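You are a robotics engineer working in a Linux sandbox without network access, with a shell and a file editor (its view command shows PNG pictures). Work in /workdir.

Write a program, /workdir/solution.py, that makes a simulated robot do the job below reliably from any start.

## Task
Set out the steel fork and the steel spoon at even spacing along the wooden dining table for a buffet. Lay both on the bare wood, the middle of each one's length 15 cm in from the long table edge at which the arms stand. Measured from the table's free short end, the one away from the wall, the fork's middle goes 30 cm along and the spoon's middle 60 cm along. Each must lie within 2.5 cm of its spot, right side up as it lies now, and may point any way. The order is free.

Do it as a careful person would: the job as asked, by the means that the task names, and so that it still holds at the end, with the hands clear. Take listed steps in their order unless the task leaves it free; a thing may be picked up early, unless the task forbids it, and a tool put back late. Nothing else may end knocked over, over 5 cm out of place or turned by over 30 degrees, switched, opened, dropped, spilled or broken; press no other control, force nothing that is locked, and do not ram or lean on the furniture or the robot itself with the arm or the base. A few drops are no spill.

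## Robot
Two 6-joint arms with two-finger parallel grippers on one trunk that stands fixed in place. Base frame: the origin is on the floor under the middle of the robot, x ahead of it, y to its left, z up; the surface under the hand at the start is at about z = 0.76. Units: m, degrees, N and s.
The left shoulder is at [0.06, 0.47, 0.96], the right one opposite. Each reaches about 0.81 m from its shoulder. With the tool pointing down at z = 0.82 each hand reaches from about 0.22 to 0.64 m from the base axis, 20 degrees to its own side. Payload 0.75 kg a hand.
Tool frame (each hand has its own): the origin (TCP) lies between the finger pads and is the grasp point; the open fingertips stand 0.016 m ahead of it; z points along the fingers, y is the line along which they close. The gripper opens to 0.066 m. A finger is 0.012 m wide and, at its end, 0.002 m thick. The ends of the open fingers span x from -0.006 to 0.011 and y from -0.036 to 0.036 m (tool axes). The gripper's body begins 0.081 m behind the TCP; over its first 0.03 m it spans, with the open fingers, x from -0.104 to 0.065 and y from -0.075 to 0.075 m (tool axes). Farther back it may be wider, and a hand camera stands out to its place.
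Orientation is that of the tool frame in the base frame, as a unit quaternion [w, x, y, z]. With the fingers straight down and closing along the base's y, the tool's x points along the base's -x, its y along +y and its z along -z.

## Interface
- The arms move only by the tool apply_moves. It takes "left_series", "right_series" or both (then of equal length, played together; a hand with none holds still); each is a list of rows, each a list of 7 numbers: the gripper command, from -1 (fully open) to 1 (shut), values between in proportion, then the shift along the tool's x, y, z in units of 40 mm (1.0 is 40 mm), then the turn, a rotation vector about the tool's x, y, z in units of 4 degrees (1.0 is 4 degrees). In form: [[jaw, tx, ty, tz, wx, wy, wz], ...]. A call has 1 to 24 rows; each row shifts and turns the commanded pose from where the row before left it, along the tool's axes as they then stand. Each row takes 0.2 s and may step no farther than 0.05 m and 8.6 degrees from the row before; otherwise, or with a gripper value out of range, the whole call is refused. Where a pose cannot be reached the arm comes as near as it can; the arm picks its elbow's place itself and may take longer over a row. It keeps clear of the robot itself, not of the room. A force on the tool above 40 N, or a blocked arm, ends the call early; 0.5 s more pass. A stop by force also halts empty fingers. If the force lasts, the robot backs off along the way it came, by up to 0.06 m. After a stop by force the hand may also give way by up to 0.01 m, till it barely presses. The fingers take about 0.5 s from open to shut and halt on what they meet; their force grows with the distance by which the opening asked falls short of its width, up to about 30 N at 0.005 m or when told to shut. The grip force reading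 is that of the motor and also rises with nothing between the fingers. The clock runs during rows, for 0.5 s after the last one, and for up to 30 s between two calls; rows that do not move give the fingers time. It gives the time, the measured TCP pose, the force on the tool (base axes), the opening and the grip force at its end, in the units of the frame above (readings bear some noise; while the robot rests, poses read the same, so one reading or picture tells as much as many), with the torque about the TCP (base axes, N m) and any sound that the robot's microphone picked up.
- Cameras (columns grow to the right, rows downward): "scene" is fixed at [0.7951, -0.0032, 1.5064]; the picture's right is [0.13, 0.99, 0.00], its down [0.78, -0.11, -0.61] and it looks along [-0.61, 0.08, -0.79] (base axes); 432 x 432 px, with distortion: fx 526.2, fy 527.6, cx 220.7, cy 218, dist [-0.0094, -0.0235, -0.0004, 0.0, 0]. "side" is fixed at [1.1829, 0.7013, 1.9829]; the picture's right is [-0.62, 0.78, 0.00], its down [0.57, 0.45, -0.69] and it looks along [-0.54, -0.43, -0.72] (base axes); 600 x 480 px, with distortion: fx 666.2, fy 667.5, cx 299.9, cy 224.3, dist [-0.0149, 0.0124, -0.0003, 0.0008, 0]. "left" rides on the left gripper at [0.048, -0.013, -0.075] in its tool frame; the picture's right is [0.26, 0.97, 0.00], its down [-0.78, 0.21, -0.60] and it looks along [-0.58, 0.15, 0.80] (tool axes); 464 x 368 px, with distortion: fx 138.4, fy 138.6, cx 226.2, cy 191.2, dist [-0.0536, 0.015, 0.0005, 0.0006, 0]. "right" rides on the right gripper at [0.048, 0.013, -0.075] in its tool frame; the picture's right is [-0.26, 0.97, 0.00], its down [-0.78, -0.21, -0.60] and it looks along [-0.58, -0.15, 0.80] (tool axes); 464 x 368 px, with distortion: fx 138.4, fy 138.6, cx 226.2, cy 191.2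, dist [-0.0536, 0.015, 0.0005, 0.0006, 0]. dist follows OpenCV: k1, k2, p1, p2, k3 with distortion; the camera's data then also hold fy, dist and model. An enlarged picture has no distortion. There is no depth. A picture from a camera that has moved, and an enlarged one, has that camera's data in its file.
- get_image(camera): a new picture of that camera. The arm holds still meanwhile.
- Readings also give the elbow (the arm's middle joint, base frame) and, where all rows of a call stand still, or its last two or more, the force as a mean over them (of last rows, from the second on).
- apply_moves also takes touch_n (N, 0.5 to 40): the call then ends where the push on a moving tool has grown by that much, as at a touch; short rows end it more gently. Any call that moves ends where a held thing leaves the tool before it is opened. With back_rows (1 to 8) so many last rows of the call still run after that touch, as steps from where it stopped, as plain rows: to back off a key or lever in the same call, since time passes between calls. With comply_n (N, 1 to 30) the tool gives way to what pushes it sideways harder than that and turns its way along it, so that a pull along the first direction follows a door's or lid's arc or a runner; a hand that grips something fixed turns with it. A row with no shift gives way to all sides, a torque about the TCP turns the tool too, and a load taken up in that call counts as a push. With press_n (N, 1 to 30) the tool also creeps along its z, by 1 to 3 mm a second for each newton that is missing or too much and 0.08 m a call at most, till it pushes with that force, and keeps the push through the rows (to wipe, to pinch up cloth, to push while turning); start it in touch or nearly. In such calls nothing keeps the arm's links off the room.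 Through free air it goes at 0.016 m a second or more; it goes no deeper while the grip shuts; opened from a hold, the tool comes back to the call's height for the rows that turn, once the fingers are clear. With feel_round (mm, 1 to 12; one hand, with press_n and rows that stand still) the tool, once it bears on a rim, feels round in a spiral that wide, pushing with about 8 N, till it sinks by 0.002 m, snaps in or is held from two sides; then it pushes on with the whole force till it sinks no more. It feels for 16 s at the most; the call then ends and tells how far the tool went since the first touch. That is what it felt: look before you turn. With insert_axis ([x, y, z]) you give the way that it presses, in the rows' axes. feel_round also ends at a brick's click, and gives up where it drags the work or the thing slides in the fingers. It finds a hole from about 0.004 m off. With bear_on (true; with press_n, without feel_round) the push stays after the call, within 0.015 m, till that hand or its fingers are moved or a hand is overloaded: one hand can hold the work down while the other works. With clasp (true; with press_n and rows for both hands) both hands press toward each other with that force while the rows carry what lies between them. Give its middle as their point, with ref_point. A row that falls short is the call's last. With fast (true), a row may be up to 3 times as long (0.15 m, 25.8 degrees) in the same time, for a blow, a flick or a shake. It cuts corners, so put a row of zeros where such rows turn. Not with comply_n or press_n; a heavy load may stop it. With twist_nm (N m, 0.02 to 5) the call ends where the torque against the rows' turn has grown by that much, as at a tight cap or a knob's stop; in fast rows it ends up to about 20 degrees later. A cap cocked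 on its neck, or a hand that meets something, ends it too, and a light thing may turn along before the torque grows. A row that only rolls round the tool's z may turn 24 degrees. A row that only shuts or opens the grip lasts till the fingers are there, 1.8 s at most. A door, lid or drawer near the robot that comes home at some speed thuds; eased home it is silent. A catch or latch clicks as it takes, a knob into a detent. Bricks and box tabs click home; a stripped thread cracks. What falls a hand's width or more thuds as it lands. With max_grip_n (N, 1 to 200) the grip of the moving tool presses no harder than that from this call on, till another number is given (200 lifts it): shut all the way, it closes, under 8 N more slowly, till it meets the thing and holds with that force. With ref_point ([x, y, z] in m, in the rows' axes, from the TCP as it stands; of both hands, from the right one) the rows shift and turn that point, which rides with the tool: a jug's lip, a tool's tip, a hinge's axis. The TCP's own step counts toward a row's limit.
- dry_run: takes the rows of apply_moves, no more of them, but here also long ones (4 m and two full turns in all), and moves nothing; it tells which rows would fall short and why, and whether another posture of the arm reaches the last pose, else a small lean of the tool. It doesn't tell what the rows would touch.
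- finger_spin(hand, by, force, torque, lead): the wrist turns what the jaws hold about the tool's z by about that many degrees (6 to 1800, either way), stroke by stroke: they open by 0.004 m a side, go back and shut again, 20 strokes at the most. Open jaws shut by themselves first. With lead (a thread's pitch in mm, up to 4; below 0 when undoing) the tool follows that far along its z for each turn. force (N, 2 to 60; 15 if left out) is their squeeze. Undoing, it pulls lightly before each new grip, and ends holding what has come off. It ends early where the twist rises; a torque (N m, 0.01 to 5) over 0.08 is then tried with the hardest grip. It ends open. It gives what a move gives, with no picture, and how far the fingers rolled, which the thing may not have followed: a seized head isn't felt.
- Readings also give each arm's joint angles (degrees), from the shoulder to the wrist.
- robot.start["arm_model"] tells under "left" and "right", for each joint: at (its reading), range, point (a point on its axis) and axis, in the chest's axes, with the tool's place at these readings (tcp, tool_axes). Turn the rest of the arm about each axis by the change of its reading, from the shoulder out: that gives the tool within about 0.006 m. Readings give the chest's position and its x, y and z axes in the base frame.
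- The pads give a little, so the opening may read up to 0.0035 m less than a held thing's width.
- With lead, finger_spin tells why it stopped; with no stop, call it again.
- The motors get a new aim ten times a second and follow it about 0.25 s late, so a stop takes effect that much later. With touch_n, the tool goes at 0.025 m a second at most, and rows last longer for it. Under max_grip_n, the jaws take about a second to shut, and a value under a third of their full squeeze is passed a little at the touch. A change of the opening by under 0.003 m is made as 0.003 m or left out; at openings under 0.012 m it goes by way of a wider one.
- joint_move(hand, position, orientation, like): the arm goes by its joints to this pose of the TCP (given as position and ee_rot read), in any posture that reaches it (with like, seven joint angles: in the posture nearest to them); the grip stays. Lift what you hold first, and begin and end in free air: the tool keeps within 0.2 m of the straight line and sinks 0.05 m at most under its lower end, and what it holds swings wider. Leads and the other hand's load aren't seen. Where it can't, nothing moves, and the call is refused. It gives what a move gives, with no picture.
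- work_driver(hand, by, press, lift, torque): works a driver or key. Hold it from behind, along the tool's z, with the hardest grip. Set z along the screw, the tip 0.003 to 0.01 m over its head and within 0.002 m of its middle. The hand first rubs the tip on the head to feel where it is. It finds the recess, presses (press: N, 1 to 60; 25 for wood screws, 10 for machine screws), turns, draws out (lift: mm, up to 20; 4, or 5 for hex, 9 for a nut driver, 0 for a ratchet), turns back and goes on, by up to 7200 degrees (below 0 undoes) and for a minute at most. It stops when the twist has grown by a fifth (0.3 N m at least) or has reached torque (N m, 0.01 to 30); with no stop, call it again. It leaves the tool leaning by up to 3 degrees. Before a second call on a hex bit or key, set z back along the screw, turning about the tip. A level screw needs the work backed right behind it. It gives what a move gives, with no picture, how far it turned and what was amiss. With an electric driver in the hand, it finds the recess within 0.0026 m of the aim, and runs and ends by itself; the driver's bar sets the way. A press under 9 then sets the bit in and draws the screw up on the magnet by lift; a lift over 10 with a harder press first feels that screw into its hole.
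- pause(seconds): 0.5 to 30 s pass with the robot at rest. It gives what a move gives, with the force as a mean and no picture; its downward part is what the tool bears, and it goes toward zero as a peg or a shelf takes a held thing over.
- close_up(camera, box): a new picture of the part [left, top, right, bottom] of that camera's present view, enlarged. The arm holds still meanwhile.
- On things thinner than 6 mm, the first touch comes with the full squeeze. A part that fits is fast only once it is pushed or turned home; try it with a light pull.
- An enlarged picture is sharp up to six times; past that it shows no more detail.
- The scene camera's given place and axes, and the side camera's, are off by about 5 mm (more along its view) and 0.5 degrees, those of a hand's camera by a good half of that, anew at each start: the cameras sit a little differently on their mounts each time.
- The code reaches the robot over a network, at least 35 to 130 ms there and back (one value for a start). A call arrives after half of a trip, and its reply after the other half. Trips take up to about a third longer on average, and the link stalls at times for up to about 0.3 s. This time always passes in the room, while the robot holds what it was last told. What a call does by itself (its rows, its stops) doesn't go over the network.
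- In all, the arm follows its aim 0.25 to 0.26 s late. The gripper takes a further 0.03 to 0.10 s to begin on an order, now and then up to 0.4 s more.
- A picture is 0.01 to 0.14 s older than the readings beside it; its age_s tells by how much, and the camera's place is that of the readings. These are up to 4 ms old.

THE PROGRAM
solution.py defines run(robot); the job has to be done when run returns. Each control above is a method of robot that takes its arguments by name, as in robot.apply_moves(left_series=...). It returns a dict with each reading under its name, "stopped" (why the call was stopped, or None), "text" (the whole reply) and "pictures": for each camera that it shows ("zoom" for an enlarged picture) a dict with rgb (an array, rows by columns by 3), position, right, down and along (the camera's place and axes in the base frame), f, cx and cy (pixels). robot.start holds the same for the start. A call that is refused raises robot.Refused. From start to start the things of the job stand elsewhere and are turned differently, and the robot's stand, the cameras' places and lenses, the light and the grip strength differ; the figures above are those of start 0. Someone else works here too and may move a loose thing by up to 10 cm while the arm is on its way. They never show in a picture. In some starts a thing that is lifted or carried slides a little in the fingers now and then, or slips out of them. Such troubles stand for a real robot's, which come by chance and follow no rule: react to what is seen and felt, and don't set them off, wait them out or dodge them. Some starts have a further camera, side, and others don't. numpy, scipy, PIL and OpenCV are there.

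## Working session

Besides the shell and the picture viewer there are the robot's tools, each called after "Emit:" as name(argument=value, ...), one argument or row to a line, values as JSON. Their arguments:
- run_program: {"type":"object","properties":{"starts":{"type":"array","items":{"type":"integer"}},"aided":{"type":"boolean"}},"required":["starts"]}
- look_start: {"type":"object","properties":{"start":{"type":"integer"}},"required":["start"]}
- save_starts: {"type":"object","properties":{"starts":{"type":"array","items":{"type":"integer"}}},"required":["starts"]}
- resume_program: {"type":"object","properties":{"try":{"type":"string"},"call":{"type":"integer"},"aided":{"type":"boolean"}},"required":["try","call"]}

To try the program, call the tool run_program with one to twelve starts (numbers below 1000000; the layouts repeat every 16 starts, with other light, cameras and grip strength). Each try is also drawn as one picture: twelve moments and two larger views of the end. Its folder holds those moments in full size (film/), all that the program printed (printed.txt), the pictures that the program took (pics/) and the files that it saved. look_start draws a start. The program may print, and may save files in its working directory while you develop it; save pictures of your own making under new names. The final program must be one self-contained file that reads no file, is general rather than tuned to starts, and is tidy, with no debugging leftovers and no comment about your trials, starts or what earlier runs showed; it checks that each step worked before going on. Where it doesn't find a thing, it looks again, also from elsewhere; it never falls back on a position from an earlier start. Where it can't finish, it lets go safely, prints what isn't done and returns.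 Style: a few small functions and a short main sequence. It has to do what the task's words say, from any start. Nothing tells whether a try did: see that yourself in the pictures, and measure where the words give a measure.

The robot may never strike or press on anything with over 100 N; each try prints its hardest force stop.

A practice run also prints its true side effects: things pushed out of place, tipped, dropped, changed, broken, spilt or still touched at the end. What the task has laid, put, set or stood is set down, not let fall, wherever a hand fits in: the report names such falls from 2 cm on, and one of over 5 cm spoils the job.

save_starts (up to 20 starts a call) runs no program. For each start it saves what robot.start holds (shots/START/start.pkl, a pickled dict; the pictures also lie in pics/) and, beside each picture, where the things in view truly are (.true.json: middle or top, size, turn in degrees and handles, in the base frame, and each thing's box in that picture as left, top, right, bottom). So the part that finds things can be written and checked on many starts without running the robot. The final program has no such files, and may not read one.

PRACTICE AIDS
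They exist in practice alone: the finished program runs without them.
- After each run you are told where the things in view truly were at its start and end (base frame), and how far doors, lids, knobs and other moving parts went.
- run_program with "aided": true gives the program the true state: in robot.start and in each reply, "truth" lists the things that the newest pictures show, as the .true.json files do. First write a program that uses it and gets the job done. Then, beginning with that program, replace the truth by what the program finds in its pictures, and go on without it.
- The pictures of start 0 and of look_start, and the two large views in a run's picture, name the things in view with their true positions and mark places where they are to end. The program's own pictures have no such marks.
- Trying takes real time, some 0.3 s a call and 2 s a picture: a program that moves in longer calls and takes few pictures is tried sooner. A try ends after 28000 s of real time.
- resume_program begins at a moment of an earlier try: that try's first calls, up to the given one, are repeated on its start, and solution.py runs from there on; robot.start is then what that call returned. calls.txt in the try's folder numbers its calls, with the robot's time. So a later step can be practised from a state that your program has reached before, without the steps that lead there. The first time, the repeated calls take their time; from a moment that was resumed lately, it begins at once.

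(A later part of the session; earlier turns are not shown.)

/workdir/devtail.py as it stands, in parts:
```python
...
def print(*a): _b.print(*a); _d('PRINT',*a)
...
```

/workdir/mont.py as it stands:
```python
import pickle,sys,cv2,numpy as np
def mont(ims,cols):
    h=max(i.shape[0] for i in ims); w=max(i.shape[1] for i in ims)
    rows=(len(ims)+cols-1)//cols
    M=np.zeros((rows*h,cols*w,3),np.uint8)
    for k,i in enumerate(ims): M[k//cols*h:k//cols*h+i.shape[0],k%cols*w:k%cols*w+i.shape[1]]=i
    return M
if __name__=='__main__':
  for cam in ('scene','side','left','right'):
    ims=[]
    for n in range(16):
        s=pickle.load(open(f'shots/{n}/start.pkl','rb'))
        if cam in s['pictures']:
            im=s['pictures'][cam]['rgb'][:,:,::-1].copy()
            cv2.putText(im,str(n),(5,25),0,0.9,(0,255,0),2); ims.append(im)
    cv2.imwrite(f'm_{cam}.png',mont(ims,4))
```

```bash
cd /workdir && ls runs/010_start85; cut -c1-230 runs/010_start85/dbg.txt | awk '!/^    /{print; next} {print}' | head -150
```

```text
calls.txt
dbg.txt
film
film.png
log.pkl
pics
printed.txt
solution.py
    left t 1.4 [0.299 0.42  1.093] err [-1. -0. -7.] lean 1 F [-1.2, -1.2, -8.7] w 0.066 0.1 
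    right t 4.7 [ 0.3   -0.422  1.093] err [ 1. -2. -7.] lean 1 F [1.9, 0.7, -7.5] w 0.066 0.1 
best_edge 0.0s [ 0.904 43.5    0.632]
best_edge 0.0s [  0.319 -46.5    -0.472]
    left t 8.1 [0.31  0.778 1.096] err [-0. -2. -4.] lean 1 F [-11.1, -14.1, -10.4] w 0.066 0.0 
    left t 10.2 [0.474 0.607 1.098] err [-2.  1. -2.] lean 1 F [-19.1, -7.0, -11.9] w 0.066 0.1 
    left t 11.9 [0.523 0.442 1.101] err [-3.  3.  1.] lean 0 F [-24.6, 2.6, -14.7] w 0.066 0.0 
    left t 14.1 [0.303 0.42  1.099] err [ 3.  0. -1.] lean 0 F [10.4, -2.9, 5.5] w 0.066 0.1 
    right t 14.9 [ 0.3   -0.423  1.095] err [ 0. -3. -5.] lean 1 F [4.1, 1.9, -2.5] w 0.066 0.1 
align 3.3s (1468, [('left', array([-0.8, -2.6, -1.5]), array([-0.,  6., -7.])), ('left', array([-1.9, -1.7, -1.6]), array([-3.,  7., -5.])), ('left', array([-2.1, -0.8, -1.7]), array([-2.,  7., -4.])), ('scene', array([ 0.1,  0.9,
best_edge 0.4s [ 0.96 44.9   0.65]
best_edge 0.0s [  0.401 -45.1    -0.463]
survey 19.3s (array([0.452, 0.68 , 0.76 ]), array([0.663, 0.468, 0.76 ]))
    left t 19.6 [0.302 0.42  1.099] err [ 2.  0. -1.] lean 0 F [5.8, -0.9, 1.4] w 0.066 0.1 
    right t 20.3 [ 0.3   -0.423  1.096] err [ 0. -3. -4.] lean 1 F [4.4, 1.4, -0.9] w 0.066 0.1 
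find_items 1.2s {'fork': (np.float64(0.9), array([0.597, 0.8  ]), 315), 'spoon': (np.float64(0.88), array([0.55, 0.6 ]), 44)}
plan 0.0s ('spoon', 'left', array([0.663, 0.468, 0.76 ]))
    left t 24.4 [0.54  0.589 0.919] err [-2. -3. -1.] lean 0 F [-20.0, -5.5, -2.7] w 0.066 0.0 
align 0.7s (379, [('left', array([-2.1, -1.1, -0.5]), array([-2.,  8., -2.]))])
find_items 1.0s {'spoon': (np.float64(0.92), array([0.55, 0.6 ]), 45)}
    left t 27.4 [0.545 0.592 0.829] err [ 2. -2.  4.] lean 3 F [5.0, 0.8, 5.6] w 0.066 0.1 
align 0.5s (160, [('left', array([-1.9, -1.1,  0. ]), array([-0.,  8., -2.]))])
find_items 0.9s {'spoon': (np.float64(0.93), array([0.551, 0.601]), 45)}
    left t 29.8 [0.546 0.594 0.798] err [-4. -2. -1.] lean 1 F [-18.5, -4.2, 2.7] w 0.0361 0.2 
    left t 31.1 [0.548 0.594 0.782] err [-2. -2.  1.] lean 1 F [-14.0, -4.3, 2.7] w 0.0361 0.0 
    left t 31.9 [0.548 0.594 0.779] err [-2. -2.  1.] lean 1 F [-16.7, -3.8, 4.3] w 0.0361 0.1 
    left t 32.6 [0.549 0.594 0.777] err [-1. -2.  2.] lean 1 F [-12.2, -2.7, 6.5] w 0.0361 0.7 
    left t 33.4 [0.549 0.594 0.777] err [-1. -2.  5.] lean 1 F [-11.4, -3.3, 11.0] w 0.0366 1.2 
    left t 34.1 [0.549 0.594 0.777] err [-1. -2.  0.] lean 1 F [-13.0, -3.8, 6.1] w 0.0363 0.8 
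    left t 35.1 [0.549 0.595 0.777] err [-2. -1.  0.] lean 1 F [-15.0, -3.6, 4.3] w 0.0131 24.2 
    left t 36.2 [0.542 0.593 0.796] err [ -9.  -2. -23.] lean 3 F [-3.5, 0.2, -8.6] w 0.0131 23.5 
    left t 38.5 [0.659 0.462 0.803] err [-1. -1. -2.] lean 5 F [-33.9, 0.9, 1.8] w 0.0131 24.2 
    left t 40.1 [0.662 0.461 0.784] err [ 1. -1.  3.] lean 6 F [7.3, -0.3, 3.3] w 0.0131 23.8 
    left t 40.9 [0.661 0.461 0.78 ] err [ 0. -1.  2.] lean 6 F [-4.0, 0.0, 5.2] w 0.0131 23.8 
    left t 41.7 [0.661 0.461 0.778] err [ 0. -1.  3.] lean 5 F [-9.1, 1.1, 5.6] w 0.0131 24.0 
    left t 42.4 [0.661 0.461 0.777] err [ 1. -1.  5.] lean 6 F [-5.4, -0.2, 8.0] w 0.0131 24.2 
    left t 43.3 [0.662 0.461 0.777] err [ 2. -1.  8.] lean 6 F [1.2, 0.4, 15.5] w 0.0131 24.0 
    left t 44.0 [0.663 0.461 0.777] err [ 2. -1.  3.] lean 6 F [-7.8, 0.0, 6.4] w 0.0131 24.2 
    left t 44.8 [0.662 0.461 0.778] err [ 1. -1.  2.] lean 6 F [-18.3, 0.0, 2.8] w 0.0131 23.2 
    left t 46.1 [0.663 0.459 0.778] err [ 3. -3.  2.] lean 6 F [21.4, -1.0, 1.9] w 0.0354 0.1 
    left t 47.5 [0.654 0.461 0.811] err [ -7.  -1. -28.] lean 3 F [-5.3, -0.3, -7.6] w 0.0361 0.1 
    left t 48.6 [0.617 0.46  0.9  ] err [  1.  -2. -20.] lean 2 F [31.0, -0.8, 0.5] w 0.066 0.2 
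align 0.6s (259, [('left', array([-2.6, -0.6, -1. ]), array([-2.,  9., -2.]))])
find_items 1.0s {'spoon': (np.float64(0.93), array([0.668, 0.464]), 43)}
    left t 53.1 [0.305 0.42  1.099] err [ 5. -0. -2.] lean 3 F [11.7, -1.7, 6.0] w 0.066 0.1 
    right t 53.8 [ 0.299 -0.423  1.098] err [-1. -3. -2.] lean 1 F [2.7, 1.0, 0.2] w 0.066 0.0 
find_items 1.4s {'fork': (np.float64(0.9), array([0.597, 0.8  ]), 315), 'spoon': (np.float64(0.86), array([0.667, 0.463]), 43)}
plan 0.0s ('fork', 'left', array([0.452, 0.68 , 0.76 ]))
    left t 58.8 [0.526 0.765 0.919] err [-2. -3. -1.] lean 3 F [-23.4, -15.1, -5.3] w 0.066 0.1 
align 0.7s (288, [('left', array([-2.2, -2.5, -0.9]), array([ 2.,  3., -7.]))])
find_items 1.0s {'fork': (np.float64(0.9), array([0.597, 0.8  ]), 315)}
    left t 61.7 [0.542 0.776 0.823] err [-3. -3. -2.] lean 4 F [-25.1, -15.3, 1.2] w 0.066 0.2 
align 0.6s (165, [('left', array([-1.9, -2.3, -0.4]), array([ 3.,  1., -5.]))])
find_items 0.8s {'fork': (np.float64(0.81), array([0.598, 0.8  ]), 315)}
    left t 66.6 [0.61  0.819 0.804] err [-3. -3. -5.] lean 21 F [-28.2, -15.4, 4.3] w 0.0529 0.0 
    left t 68.2 [0.612 0.82  0.781] err [-0. -2. -0.] lean 21 F [-0.7, -1.0, 4.8] w 0.0529 0.1 
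    left t 68.9 [0.613 0.82  0.78 ] err [ 0. -1.  2.] lean 22 F [4.5, 4.3, 5.4] w 0.0529 0.0 
    left t 69.7 [0.613 0.821 0.78 ] err [ 1. -1.  5.] lean 22 F [10.0, 6.1, 9.3] w 0.0531 1.0 
    left t 70.4 [0.613 0.821 0.78 ] err [ 1. -1.  8.] lean 22 F [1.1, 0.5, 11.8] w 0.0531 0.2 
    left t 71.2 [0.613 0.821 0.779] err [ 1. -1.  3.] lean 22 F [-3.4, -2.0, 9.0] w 0.0531 0.5 
    left t 74.5 [0.538 0.75  0.78 ] err [4. 6. 3.] lean 23 F [19.9, 12.9, 2.6] w 0.0529 0.1 
    left t 75.3 [0.538 0.75  0.78 ] err [-3. -2.  3.] lean 22 F [-19.2, -7.8, 7.6] w 0.0524 0.1 
    left t 76.0 [0.539 0.75  0.78 ] err [-3. -2.  3.] lean 22 F [-20.0, -8.7, 7.8] w 0.0524 0.1 
    left t 77.3 [0.534 0.746 0.815] err [ -7.  -5. -24.] lean 19 F [-4.1, -1.0, -7.8] w 0.0529 0.1 
    left t 80.7 [0.301 0.423 1.093] err [ 1.  3. -7.] lean 2 F [-0.7, 0.9, -9.3] w 0.066 0.0 
    right t 81.4 [ 0.299 -0.424  1.099] err [-1. -4. -2.] lean 1 F [0.9, 0.9, 0.1] w 0.066 0.1 
find_items 1.3s {'fork': (np.float64(0.91), array([0.528, 0.732]), 316), 'spoon': (np.float64(0.86), array([0.667, 0.463]), 43)}
plan 0.0s ('fork', 'left', array([0.452, 0.68 , 0.76 ]))
    left t 86.3 [0.52  0.734 0.918] err [-2. -5. -2.] lean 3 F [-21.6, -12.6, -4.2] w 0.066 0.1 
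align 0.7s (257, [('left', array([-2.1, -2.3, -0.8]), array([ 3.,  3., -7.]))])
find_items 1.1s {'fork': (np.float64(0.9), array([0.529, 0.733]), 316)}
    left t 89.3 [0.524 0.738 0.829] err [ 2. -2.  4.] lean 4 F [4.6, 2.4, 4.7] w 0.066 0.0 
align 0.6s (170, [('left', array([-1.8, -2.3,  0. ]), array([ 3.,  2., -5.]))])
find_items 1.0s {'fork': (np.float64(0.89), array([0.529, 0.733]), 317)}
    left t 92.2 [0.525 0.731 0.802] err [ 2. -2.  3.] lean 1 F [5.8, 3.2, 4.8] w 0.0361 0.2 
    left t 93.7 [0.526 0.731 0.784] err [ 3. -2.  4.] lean 1 F [2.3, 1.4, 4.5] w 0.0361 0.0 
    left t 94.5 [0.526 0.731 0.782] err [ 3. -2.  4.] lean 1 F [5.1, 3.2, 4.1] w 0.0361 0.0 
    left t 95.2 [0.525 0.731 0.778] err [ 2. -2.  3.] lean 1 F [-2.0, 0.3, 4.8] w 0.0361 0.0 
    left t 96.0 [0.525 0.731 0.777] err [ 2. -2.  5.] lean 1 F [3.3, 1.7, 9.1] w 0.0354 0.2 
    left t 96.7 [0.526 0.731 0.777] err [ 3. -2.  8.] lean 1 F [4.6, 2.6, 11.8] w 0.035 0.1 
    left t 97.5 [0.525 0.731 0.777] err [ 3. -2.  3.] lean 1 F [12.8, 6.5, 8.1] w 0.0352 0.0 
    left t 98.4 [0.526 0.732 0.777] err [ 3. -1.  3.] lean 1 F [-1.0, -0.7, 5.9] w 0.0133 24.5 
    left t 99.8 [0.516 0.727 0.794] err [ -7.  -6. -25.] lean 3 F [-3.5, -1.5, -8.2] w 0.0133 23.7 
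    left t 101.3 [0.445 0.678 0.792] err [ -1.  -3. -13.] lean 2 F [15.8, 8.6, -6.3] w 0.0133 23.8 
    left t 102.8 [0.448 0.679 0.784] err [ 3. -1.  3.] lean 1 F [2.2, 0.2, 4.9] w 0.0133 24.6 
    left t 103.6 [0.449 0.68  0.781] err [ 3. -1.  3.] lean 1 F [3.2, 2.1, 4.6] w 0.0133 24.2 
    left t 104.3 [0.448 0.679 0.778] err [ 3. -1.  3.] lean 1 F [4.1, 2.2, 4.7] w 0.0133 23.2 
    left t 105.1 [0.449 0.679 0.777] err [ 3. -2.  5.] lean 1 F [2.5, 2.4, 6.5] w 0.0133 24.2 
    left t 105.8 [0.449 0.679 0.777] err [ 3. -1.  8.] lean 1 F [3.9, 2.7, 13.3] w 0.0133 24.4 
    left t 106.6 [0.449 0.679 0.777] err [ 3. -1.  3.] lean 1 F [2.9, 2.2, 7.4] w 0.0133 23.7 
    left t 107.3 [0.449 0.679 0.777] err [ 3. -1.  1.] lean 1 F [3.1, 2.4, 5.5] w 0.0133 24.0 
    left t 108.7 [0.448 0.679 0.777] err [ 3. -2.  1.] lean 1 F [0.5, 0.5, 2.9] w 0.0354 0.0 
    left t 110.0 [0.441 0.675 0.822] err [ -5.  -6. -17.] lean 2 F [-2.8, -1.9, -9.2] w 0.0363 0.0 
    left t 111.2 [0.441 0.682 0.903] err [ -3.  -5. -17.] lean 3 F [-1.1, -1.4, -8.2] w 0.066 0.1 
align 0.6s (246, [('left', array([-1.8, -2.1,  0.1]), array([ 5.,  2., -6.]))])
find_items 1.1s {'fork': (np.float64(0.9), array([0.45 , 0.678]), 318)}
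    left t 115.8 [0.3   0.421 1.095] err [ 0.  1. -5.] lean 2 F [0.5, 0.8, -9.3] w 0.066 0.0 
    right t 116.5 [ 0.299 -0.424  1.099] err [-1. -4. -1.] lean 1 F [0.6, 0.4, 0.7] w 0.066 0.0 
find_items 1.4s {'fork': (np.float64(0.91), array([0.449, 0.678]), 318), 'spoon': (np.float64(0.86), array([0.667, 0.463]), 43)}
PRINT The fork and the spoon lie on their spots.
```

View /workdir/runs/010_start85/film.png

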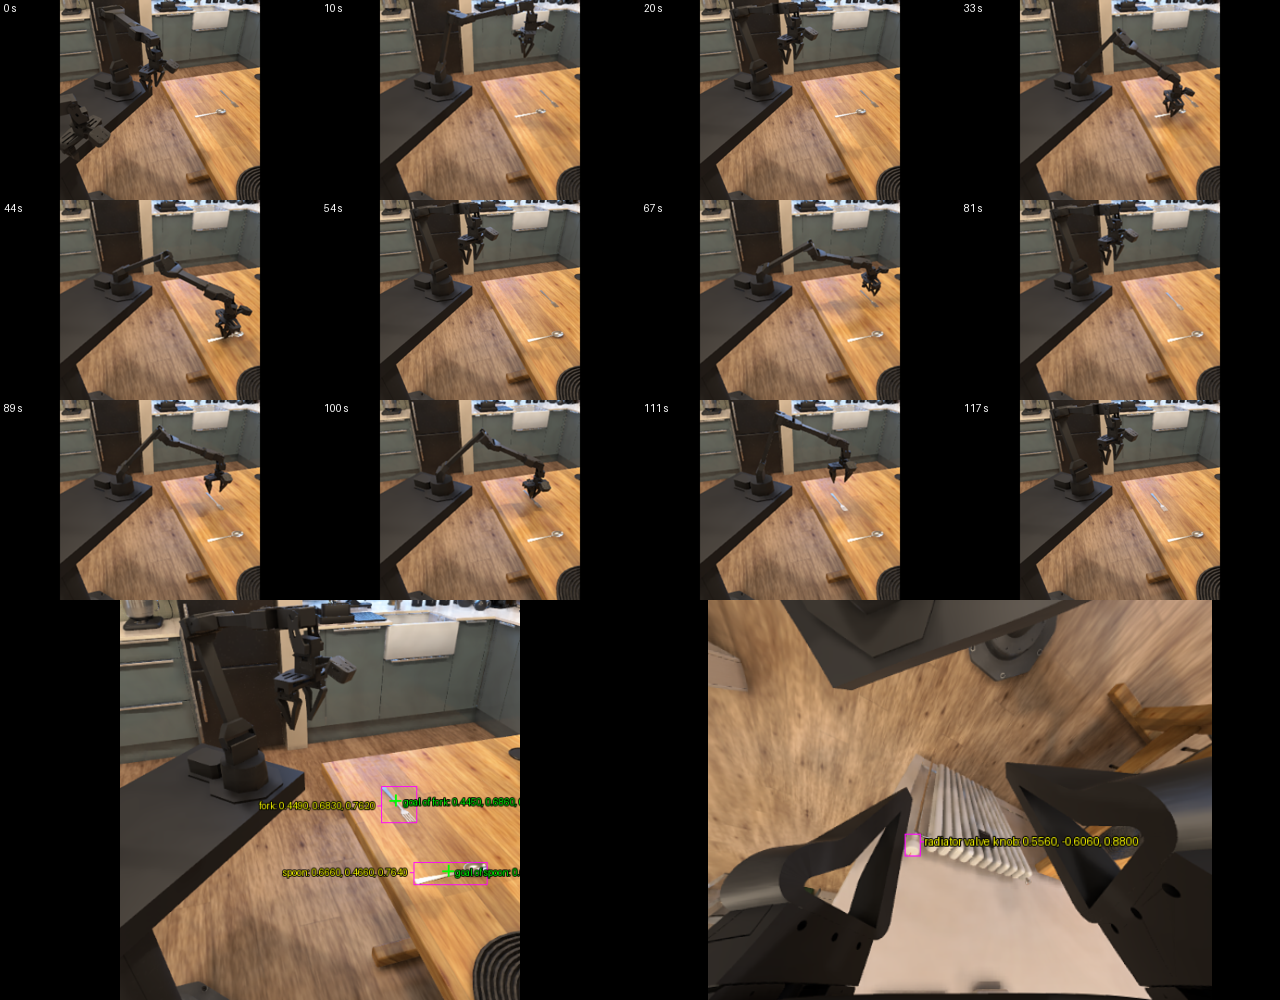

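Emit:
run_program(
  starts=[49,50,51,52,54,55,56,57,58,59,60,61],
)

```text
start 49: the program ran to its end; ended at 93 s after 121 calls; force stops 0; side effects: none; picture: runs/011_start49/film.png
truly, at the start (base frame, m): fork middle [0.514, 0.186, 0.762], turned -90.0 degrees; dining table top [0.7, -0.2, 0.76], turned -90.0 degrees; spoon middle [0.371, -0.028, 0.764], turned 0.0 degrees
truly, at the end (base frame, m): fork middle [0.401, 0.169, 0.762], turned -90.0 degrees; spoon middle [0.404, -0.128, 0.764], turned -1.0 degrees; place mat middle [0.43, -0.48, 0.764], turned -90.0 degrees
The fork and the spoon lie on their spots.

start 50: the program ran to its end; ended at 104 s after 126 calls; force stops 0; side effects: none; picture: runs/011_start50/film.png
truly, at the start (base frame, m): fork middle [0.478, 0.099, 0.762], turned -90.0 degrees; dining table top [0.65, -0.25, 0.76], turned -90.0 degrees; spoon middle [0.467, -0.041, 0.764], turned 0.0 degrees; coaster middle [0.67, -0.25, 0.763], turned -90.0 degrees
truly, at the end (base frame, m): fork middle [0.355, 0.122, 0.762], turned -91.0 degrees; dining table top [0.65, -0.25, 0.76], turned -90.0 degrees; spoon middle [0.351, -0.174, 0.764], turned 0.0 degrees; place mat middle [0.38, -0.53, 0.764], turned -90.0 degrees
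The fork and the spoon lie on their spots.

start 51: the program ran to its end; ended at 133 s after 157 calls; force stops 0; side effects: none; picture: runs/011_start51/film.png
truly, at the start (base frame, m): fork middle [0.504, 0.168, 0.762], turned -90.0 degrees; dining table top [0.65, -0.25, 0.76], turned -90.0 degrees; spoon middle [0.443, -0.056, 0.764], turned 0.0 degrees; coaster middle [0.67, -0.25, 0.763], turned -90.0 degrees; place mat middle [0.38, -0.53, 0.764], turned -90.0 degrees
truly, at the end (base frame, m): fork middle [0.354, 0.118, 0.762], turned -89.0 degrees; dining table top [0.65, -0.25, 0.76], turned -90.0 degrees; spoon middle [0.353, -0.175, 0.764], turned 1.0 degrees; place mat middle [0.38, -0.53, 0.764], turned -90.0 degrees
Looking again: the spoon slipped as it was carried.
The fork and the spoon lie on their spots.

start 52: the program ran to its end; ended at 99 s after 126 calls; force stops 0; side effects: none; picture: runs/011_start52/film.png
truly, at the start (base frame, m): fork middle [0.469, 0.179, 0.762], turned -90.0 degrees; dining table top [0.65, -0.25, 0.76], turned -90.0 degrees; spoon middle [0.421, -0.07, 0.764], turned 0.0 degrees
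truly, at the end (base frame, m): fork middle [0.352, 0.116, 0.762], turned -90.0 degrees; dining table top [0.65, -0.25, 0.76], turned -90.0 degrees; spoon middle [0.351, -0.177, 0.764], turned -1.0 degrees; place mat middle [0.38, -0.53, 0.764], turned -90.0 degrees
The fork and the spoon lie on their spots.

start 54: the program ran to its end; ended at 187 s after 219 calls; force stops 1, the hardest at 40 N; side effects: none; picture: runs/011_start54/film.png
truly, at the start (base frame, m): fork middle [0.504, 0.159, 0.762], turned -90.0 degrees; dining table top [0.65, -0.25, 0.76], turned -90.0 degrees; spoon middle [0.423, -0.101, 0.764], turned 0.0 degrees; coaster middle [0.67, -0.25, 0.763], turned -90.0 degrees; place mat middle [0.38, -0.53, 0.764], turned -90.0 degrees
truly, at the end (base frame, m): fork middle [0.354, 0.122, 0.762], turned -85.0 degrees; dining table top [0.65, -0.25, 0.76], turned -90.0 degrees; spoon middle [0.351, -0.173, 0.764], turned -1.0 degrees; place mat middle [0.38, -0.53, 0.764], turned -90.0 degrees
Looking again: the spoon slipped as it was lifted.
Looking again: the fork slipped as it was carried.
The fork and the spoon lie on their spots.

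start 55: the program ran to its end; ended at 98 s after 122 calls; force stops 0; side effects: none; picture: runs/011_start55/film.png
truly, at the start (base frame, m): fork middle [0.507, 0.19, 0.762], turned -90.0 degrees; dining table top [0.65, -0.25, 0.76], turned -90.0 degrees; spoon middle [0.454, -0.033, 0.764], turned 0.0 degrees; coaster middle [0.67, -0.25, 0.763], turned -90.0 degrees
truly, at the end (base frame, m): fork middle [0.358, 0.118, 0.762], turned -89.0 degrees; dining table top [0.65, -0.25, 0.76], turned -90.0 degrees; spoon middle [0.354, -0.179, 0.764], turned 0.0 degrees; place mat middle [0.38, -0.53, 0.764], turned -90.0 degrees
The fork and the spoon lie on their spots.

start 56: the program ran to its end; ended at 120 s after 151 calls; force stops 0; side effects: none; picture: runs/011_start56/film.png
truly, at the start (base frame, m): fork middle [0.443, 0.162, 0.762], turned -90.0 degrees; dining table top [0.65, -0.25, 0.76], turned -90.0 degrees; spoon middle [0.311, -0.102, 0.764], turned 0.0 degrees; coaster middle [0.67, -0.25, 0.763], turned -90.0 degrees; place mat middle [0.38, -0.53, 0.764], turned -90.0 degrees
truly, at the end (base frame, m): fork middle [0.357, 0.118, 0.762], turned -90.0 degrees; dining table top [0.65, -0.25, 0.76], turned -90.0 degrees; spoon middle [0.352, -0.174, 0.764], turned 0.0 degrees; place mat middle [0.38, -0.53, 0.764], turned -90.0 degrees
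Looking again: the spoon slipped as it was lifted.
The fork and the spoon lie on their spots.

start 57: the program ran to its end; ended at 107 s after 128 calls; force stops 0; side effects: none; picture: runs/011_start57/film.png
truly, at the start (base frame, m): fork middle [0.492, 0.051, 0.762], turned -90.0 degrees; dining table top [0.7, -0.2, 0.76], turned -90.0 degrees; spoon middle [0.34, 0.013, 0.764], turned 0.0 degrees
truly, at the end (base frame, m): fork middle [0.408, 0.167, 0.762], turned -87.0 degrees; dining table top [0.7, -0.2, 0.76], turned -90.0 degrees; spoon middle [0.398, -0.124, 0.764], turned -1.0 degrees; place mat middle [0.43, -0.48, 0.764], turned -90.0 degrees
The fork and the spoon lie on their spots.

start 58: the program ran to its end; ended at 101 s after 127 calls; force stops 0; side effects: none; picture: runs/011_start58/film.png
truly, at the start (base frame, m): fork middle [0.418, 0.215, 0.762], turned -90.0 degrees; dining table top [0.65, -0.25, 0.76], turned -90.0 degrees; spoon middle [0.305, -0.049, 0.764], turned 0.0 degrees; coaster middle [0.67, -0.25, 0.763], turned -90.0 degrees; place mat middle [0.38, -0.53, 0.764], turned -90.0 degrees
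truly, at the end (base frame, m): fork middle [0.356, 0.122, 0.762], turned -90.0 degrees; dining table top [0.65, -0.25, 0.76], turned -90.0 degrees; spoon middle [0.352, -0.176, 0.764], turned -1.0 degrees; place mat middle [0.38, -0.53, 0.764], turned -90.0 degrees
The fork and the spoon lie on their spots.

start 59: the program ran to its end; ended at 99 s after 118 calls; force stops 0; side effects: none; picture: runs/011_start59/film.png
truly, at the start (base frame, m): fork middle [0.531, 0.226, 0.762], turned -90.0 degrees; dining table top [0.65, -0.25, 0.76], turned -90.0 degrees; spoon middle [0.439, -0.019, 0.764], turned 0.0 degrees; coaster middle [0.67, -0.25, 0.763], turned -90.0 degrees
truly, at the end (base frame, m): fork middle [0.357, 0.116, 0.762], turned -89.0 degrees; dining table top [0.65, -0.25, 0.76], turned -90.0 degrees; spoon middle [0.353, -0.176, 0.764], turned 0.0 degrees; place mat middle [0.38, -0.53, 0.764], turned -90.0 degrees
The fork and the spoon lie on their spots.

start 60: the program ran to its end; ended at 100 s after 119 calls; force stops 0; side effects: none; picture: runs/011_start60/film.png
truly, at the start (base frame, m): fork middle [0.414, 0.251, 0.762], turned -90.0 degrees; dining table top [0.7, -0.2, 0.76], turned -90.0 degrees; spoon middle [0.328, -0.005, 0.764], turned 0.0 degrees; place mat middle [0.43, -0.48, 0.764], turned -90.0 degrees
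truly, at the end (base frame, m): fork middle [0.407, 0.173, 0.762], turned -90.0 degrees; dining table top [0.7, -0.2, 0.76], turned -90.0 degrees; spoon middle [0.398, -0.128, 0.764], turned 1.0 degrees; place mat middle [0.43, -0.48, 0.764], turned -90.0 degrees
The fork and the spoon lie on their spots.

start 61: the program ran to its end; ended at 291 s after 384 calls; force stops 0; side effects: none; picture: runs/011_start61/film.png
truly, at the start (base frame, m): fork middle [0.481, 0.151, 0.762], turned -90.0 degrees; dining table top [0.7, -0.25, 0.76], turned -90.0 degrees; spoon middle [0.335, -0.049, 0.764], turned 0.0 degrees; coaster middle [0.72, -0.25, 0.763], turned -90.0 degrees
truly, at the end (base frame, m): fork middle [0.481, 0.151, 0.762], turned -90.0 degrees; dining table top [0.7, -0.25, 0.76], turned -90.0 degrees; spoon middle [0.335, -0.049, 0.764], turned 0.0 degrees; place mat middle [0.43, -0.53, 0.764], turned -90.0 degrees
Looking again: the spoon was not where it had been.
Looking again: the spoon was not where it had been.
Looking again: the spoon was not where it had been.
Looking again: the spoon was not where it had been.
Looking again: the spoon was not where it had been.
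Looking again: the spoon was not where it had been.
Looking again: the spoon was not where it had been.
Looking again: the spoon was not where it had been.
Looking again: the spoon was not where it had been.
Looking again: the spoon was not where it had been.
Looking again: the spoon was not where it had been.
Looking again: the spoon was not where it had been.
Looking again: the spoon was not where it had been.
Looking again: the spoon was not where it had been.
Looking again: the spoon was not where it had been.
Looking again: the spoon was not where it had been.
Looking again: the spoon was not where it had been.
Looking again: the spoon was not where it had been.
Looking again: the spoon was not where it had been.
Looking again: the spoon was not where it had been.
Not done: not seen on its spot: fork, spoon.
```

```bash
cd /workdir && cut -c1-330 runs/011_start61/dbg.txt | head -32; echo; grep -n -B6 -A12 "force on" runs/011_start54/dbg.txt | cut -c1-220; grep -v '^    ' runs/011_start54/dbg.txt | grep -v align | cut -c1-200; python3 - <<'EOF'
import pickle,cv2
from mont import mont
L=pickle.load(open('runs/011_start61/log.pkl','rb'))['log']
print([l['camera'] for l in L][:14])
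ims=[]
for l in L[:10]: ims+=[l['plain']['rgb'][:,:,::-1]]
ims+=[L[9]['enlarged'][0]['rgb'][:,:,::-1]]
cv2.imwrite('v.png',mont(ims,3))
EOF
```

```text
    left t 2.4 [0.303 0.42  1.095] err [ 3.  0. -5.] lean 1 F [6.6, -2.1, -1.4] w 0.0659 0.2 
    right t 5.0 [ 0.303 -0.42   1.099] err [ 4.  0. -2.] lean 1 F [9.2, 2.0, 3.0] w 0.0659 0.1 
best_edge 0.1s [ 0.908 -3.     0.272]
best_edge 0.0s [  0.389 -93.     -0.456]
    left t 8.3 [0.416 0.319 1.101] err [-3.  5.  1.] lean 1 F [-14.1, 6.3, -10.8] w 0.0659 0.0 
    left t 10.6 [0.367 0.121 1.105] err [-2.  3.  5.] lean 0 F [-15.3, 17.3, -14.1] w 0.0659 0.0 
    left t 13.4 [0.303 0.418 1.098] err [ 3. -2. -2.] lean 1 F [11.8, -3.2, 5.9] w 0.0659 0.2 
    right t 15.6 [ 0.392 -0.171  1.106] err [-2. -6.  6.] lean 1 F [-15.1, -13.5, -12.6] w 0.0659 0.0 
    right t 18.1 [ 0.301 -0.42   1.1  ] err [1. 0. 0.] lean 1 F [11.5, 3.4, 6.9] w 0.0659 0.0 
align 6.2s (1740, [('left', array([ 0.1, -1.9, -4.3]), array([0., 2., 1.])), ('left', array([-0.5, -1.7, -4.2]), array([-3., -2., -0.])), ('right', array([4.1, 3. , 3.1]), array([ 4., -7.,  0.])), ('scene', array([0.3, 0.2, 0.2]), array([ 0.,  7., -2.])), ('side', array([ 0.2,  0.2, -0.5]), array([-2.,  0.,  3.]))])
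best_edge 1.0s [ 0.51  -0.3    0.251]
best_edge 0.0s [  0.47 -90.3   -0.43]
survey 26.5s (array([0.402, 0.128, 0.76 ]), array([ 0.4  , -0.172,  0.76 ]))
    left t 23.3 [0.301 0.419 1.098] err [ 1. -1. -2.] lean 1 F [7.4, -2.5, 1.1] w 0.0659 0.0 
    right t 24.1 [ 0.299 -0.421  1.099] err [-1. -1. -1.] lean 1 F [8.8, 3.7, 3.5] w 0.0659 0.1 
find_items 1.4s {'fork': (np.float64(0.91), array([0.484, 0.153]), 270), 'spoon': (np.float64(0.84), array([ 0.337, -0.047]), 360)}
plan 0.0s ('spoon', 'right', array([ 0.4  , -0.172,  0.76 ]))
    right t 29.7 [ 0.327 -0.05   0.927] err [ 0. -3.  7.] lean 1 F [-9.6, -17.7, -4.0] w 0.0659 0.1 
align 0.7s (289, [('right', array([3. , 3.8, 0.6]), array([ 4., -4.,  1.]))])
find_items 1.0s {}
PRINT Looking again: the spoon was not where it had been.
    left t 32.3 [0.3   0.42  1.098] err [ 0. -0. -2.] lean 1 F [5.4, -1.8, 0.4] w 0.0659 0.1 
    right t 33.1 [ 0.327 -0.049  0.927] err [ 0. -2.  7.] lean 5 F [-8.8, -14.3, -2.7] w 0.0659 0.0 
    left t 34.0 [0.3   0.42  1.098] err [ 0. -0. -2.] lean 1 F [5.2, -2.2, 0.9] w 0.0659 0.1 
    right t 37.0 [ 0.299 -0.419  1.094] err [-1.  1. -6.] lean 6 F [0.9, 2.0, -8.1] w 0.0659 0.1 
find_items 3.2s {'fork': (np.float64(0.91), array([0.484, 0.153]), 270), 'spoon': (np.float64(0.84), array([ 0.337, -0.047]), 360)}
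plan 0.0s ('spoon', 'right', array([ 0.4  , -0.172,  0.76 ]))
    right t 42.7 [ 0.327 -0.05   0.925] err [ 1. -3.  5.] lean 5 F [-10.5, -17.2, -2.9] w 0.0659 0.1 
align 0.9s (302, [('right', array([2.9, 3.7, 0.6]), array([ 4., -4.,  1.]))])
find_items 1.3s {}
PRINT Looking again: the spoon was not where it had been.
    left t 45.4 [0.299 0.42  1.099] err [-0.  0. -1.] lean 1 F [3.7, -1.1, 0.3] w 0.0659 0.0 

47-align 2.3s (165, [('right', array([-0.8, -1. , -0.6]), array([ 0., -1., -3.]))])
48-find_items 3.6s {'spoon': (np.float64(0.93), array([ 0.412, -0.11 ]), 359)}
49-    right t 61.4 [ 0.402 -0.116  0.786] err [ -9.  -8. -13.] lean 2 F [-11.3, -11.3, 4.7] w 0.036 0.0 
50-    right t 62.8 [ 0.404 -0.114  0.776] err [-7. -6. -4.] lean 2 F [-17.7, -16.4, 18.7] w 0.0343 0.2 
51-    right t 63.6 [ 0.404 -0.114  0.776] err [-7. -6. -1.] lean 1 F [-15.2, -15.0, 22.6] w 0.034 0.1 
52-    right t 64.4 [ 0.404 -0.114  0.776] err [-7. -6.  2.] lean 1 F [-20.9, -21.2, 25.6] w 0.0337 0.0 
53:    right t 65.7 [ 0.404 -0.115  0.777] err [0. 0. 0.] lean 2 F [-1.3, -1.8, 3.9] w 0.035 0.1 FAIL stopped in row 1 (right hand): the force on the tool passed its limit at 40 N (the reading
54-    right t 66.5 [ 0.404 -0.115  0.777] err [ 0. -0.  3.] lean 2 F [1.4, 1.4, 7.2] w 0.0354 0.1 
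55-    right t 67.3 [ 0.404 -0.114  0.776] err [0. 0. 6.] lean 1 F [0.0, 0.4, 9.8] w 0.035 0.0 
56-    right t 68.1 [ 0.404 -0.115  0.776] err [0. 0. 1.] lean 1 F [-2.0, -3.2, 3.8] w 0.035 0.1 
57-    right t 69.1 [ 0.404 -0.114  0.777] err [0. 0. 1.] lean 1 F [-4.4, -4.3, 1.4] w 0.0129 30.0 
58-    right t 70.3 [ 0.4   -0.118  0.802] err [ -4.  -4. -16.] lean 3 F [0.5, 0.3, -8.6] w 0.0129 30.0 
59-    right t 71.9 [ 0.345 -0.179  0.796] err [-1. -0. -8.] lean 2 F [10.6, 11.1, -6.4] w 0.0129 30.1 
60-    right t 73.5 [ 0.349 -0.175  0.787] err [3. 3. 7.] lean 0 F [2.1, 1.4, 6.1] w 0.0129 30.0 
61-    right t 74.3 [ 0.349 -0.175  0.784] err [3. 3. 7.] lean 0 F [0.6, 0.4, 6.3] w 0.0129 29.9 
62-    right t 75.1 [ 0.349 -0.175  0.781] err [3. 3. 7.] lean 0 F [2.6, 1.7, 4.2] w 0.0129 30.9 
63-    right t 75.9 [ 0.349 -0.175  0.779] err [3. 3. 8.] lean 0 F [3.1, 2.2, 5.5] w 0.0129 29.8 
64-    right t 76.7 [ 0.349 -0.175  0.777] err [2. 3. 8.] lean 0 F [-1.9, -2.4, 10.4] w 0.0129 30.3 
65-    right t 77.5 [ 0.349 -0.175  0.776] err [ 3.  3. 11.] lean 0 F [-2.4, -2.3, 14.7] w 0.0129 29.9 
best_edge 0.0s [0.784 0.    0.208]
best_edge 0.0s [  0.474 -90.     -0.424]
best_edge 0.9s [0.827 0.2   0.197]
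best_edge 0.0s [  0.458 -89.8    -0.418]
survey 29.6s (array([0.347, 0.119, 0.76 ]), array([ 0.348, -0.181,  0.76 ]))
find_items 1.7s {'fork': (np.float64(0.9), array([0.5  , 0.157]), 270), 'spoon': (np.float64(0.88), array([ 0.417, -0.105]), 359)}
plan 0.0s ('spoon', 'right', array([ 0.348, -0.181,  0.76 ]))
find_items 1.0s {'spoon': (np.float64(0.93), array([ 0.42 , -0.105]), 360)}
find_items 5.5s {'spoon': (np.float64(0.93), array([ 0.421, -0.105]), 360)}
PRINT Looking again: the spoon slipped as it was lifted.
find_items 1.9s {'fork': (np.float64(0.9), array([0.5  , 0.157]), 270), 'spoon': (np.float64(0.88), array([ 0.408, -0.11 ]), 359)}
plan 0.0s ('spoon', 'right', array([ 0.348, -0.181,  0.76 ]))
find_items 1.5s {'spoon': (np.float64(0.94), array([ 0.411, -0.11 ]), 359)}
find_items 3.6s {'spoon': (np.float64(0.93), array([ 0.412, -0.11 ]), 359)}
find_items 3.1s {'spoon': (np.float64(0.92), array([ 0.358, -0.177]), 359)}
find_items 2.0s {'spoon': (np.float64(0.91), array([ 0.359, -0.177]), 360)}
find_items 1.0s {'spoon': (np.float64(0.92), array([ 0.348, -0.177]), 359)}
find_items 1.4s {'fork': (np.float64(0.9), array([0.5  , 0.157]), 270), 'spoon': (np.float64(0.86), array([ 0.346, -0.177]), 359)}
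plan 0.0s ('fork', 'left', array([0.347, 0.119, 0.76 ]))
find_items 1.6s {'fork': (np.float64(0.89), array([0.5  , 0.156]), 270)}
find_items 1.8s {'fork': (np.float64(0.89), array([0.5  , 0.157]), 270)}
PRINT Looking again: the fork slipped as it was carried.
find_items 1.5s {'fork': (np.float64(0.91), array([0.365, 0.131]), 275), 'spoon': (np.float64(0.86), array([ 0.346, -0.177]), 359)}
plan 0.0s ('fork', 'left', array([0.347, 0.119, 0.76 ]))
find_items 1.0s {'fork': (np.float64(0.87), array([0.364, 0.131]), 275)}
find_items 0.9s {'fork': (np.float64(0.87), array([0.364, 0.131]), 275)}
find_items 1.0s {'fork': (np.float64(0.89), array([0.349, 0.119]), 275)}
find_items 1.5s {'fork': (np.float64(0.92), array([0.35, 0.12]), 275), 'spoon': (np.float64(0.86), array([ 0.346, -0.177]), 359)}
PRINT The fork and the spoon lie on their spots.
['scene', 'side', 'left', 'right', 'left', 'left', 'right', 'scene', 'side', 'right', 'scene', 'side', 'right', 'scene']
```

View /workdir/v.png

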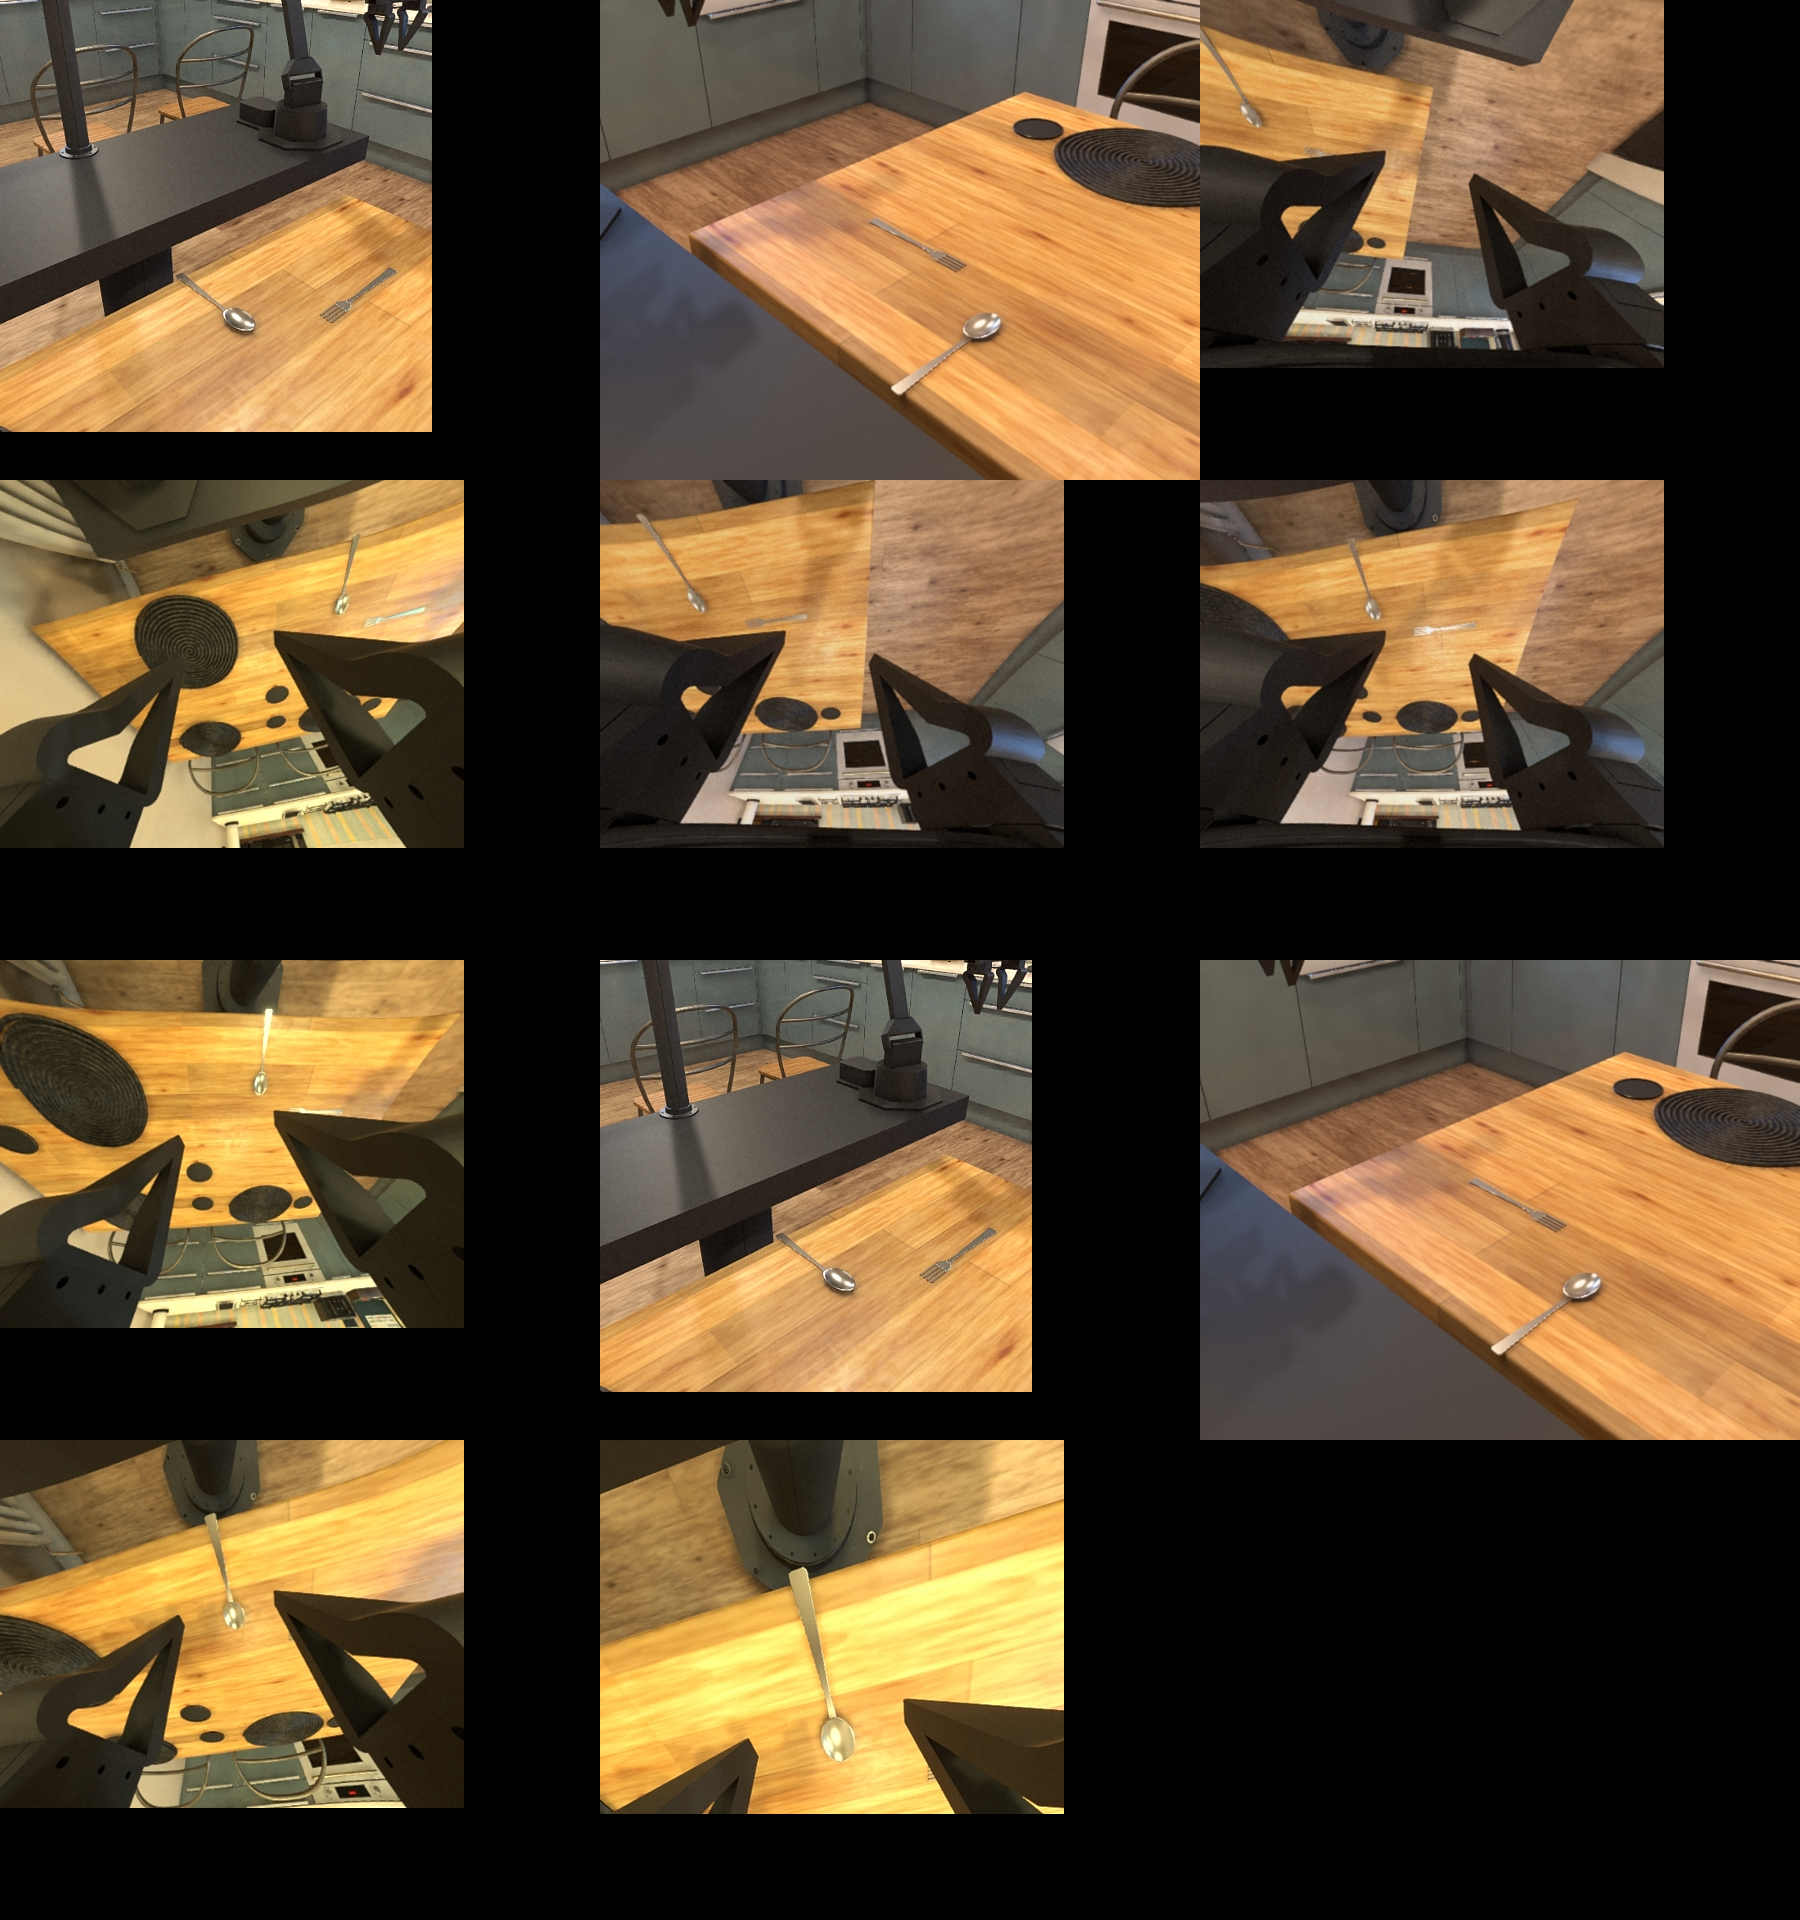

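Emit:
save_starts(
  starts=[61,200,201,202,203,204,205,206,207,208,209,210,211,212,213,214,215,216,217,218],
)

```text
shots/61: start.pkl, pics/000_scene.true.json, pics/000_right.true.json, pics/000_left.true.json, pics/000_side.true.json
shots/200: start.pkl, pics/000_scene.true.json, pics/000_right.true.json, pics/000_left.true.json, pics/000_side.true.json
shots/201: start.pkl, pics/000_scene.true.json, pics/000_right.true.json, pics/000_left.true.json, pics/000_side.true.json
shots/202: start.pkl, pics/000_scene.true.json, pics/000_right.true.json, pics/000_left.true.json, pics/000_side.true.json
shots/203: start.pkl, pics/000_scene.true.json, pics/000_right.true.json, pics/000_left.true.json, pics/000_side.true.json
shots/204: start.pkl, pics/000_scene.true.json, pics/000_right.true.json, pics/000_left.true.json, pics/000_side.true.json
shots/205: start.pkl, pics/000_scene.true.json, pics/000_right.true.json, pics/000_left.true.json, pics/000_side.true.json
shots/206: start.pkl, pics/000_scene.true.json, pics/000_right.true.json, pics/000_left.true.json, pics/000_side.true.json
shots/207: start.pkl, pics/000_scene.true.json, pics/000_right.true.json, pics/000_left.true.json, pics/000_side.true.json
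shots/208: start.pkl, pics/000_scene.true.json, pics/000_right.true.json, pics/000_left.true.json, pics/000_side.true.json
shots/209: start.pkl, pics/000_scene.true.json, pics/000_right.true.json, pics/000_left.true.json, pics/000_side.true.json
shots/210: start.pkl, pics/000_scene.true.json, pics/000_right.true.json, pics/000_left.true.json, pics/000_side.true.json
shots/211: start.pkl, pics/000_scene.true.json, pics/000_right.true.json, pics/000_left.true.json, pics/000_side.true.json
shots/212: start.pkl, pics/000_scene.true.json, pics/000_right.true.json, pics/000_left.true.json, pics/000_side.true.json
shots/213: start.pkl, pics/000_scene.true.json, pics/000_right.true.json, pics/000_left.true.json, pics/000_side.true.json
shots/214: start.pkl, pics/000_scene.true.json, pics/000_right.true.json, pics/000_left.true.json, pics/000_side.true.json
shots/215: start.pkl, pics/000_scene.true.json, pics/000_right.true.json, pics/000_left.true.json, pics/000_side.true.json
shots/216: start.pkl, pics/000_scene.true.json, pics/000_right.true.json, pics/000_left.true.json, pics/000_side.true.json
shots/217: start.pkl, pics/000_scene.true.json, pics/000_right.true.json, pics/000_left.true.json, pics/000_side.true.json
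shots/218: start.pkl, pics/000_scene.true.json, pics/000_right.true.json, pics/000_left.true.json, pics/000_side.true.json
```

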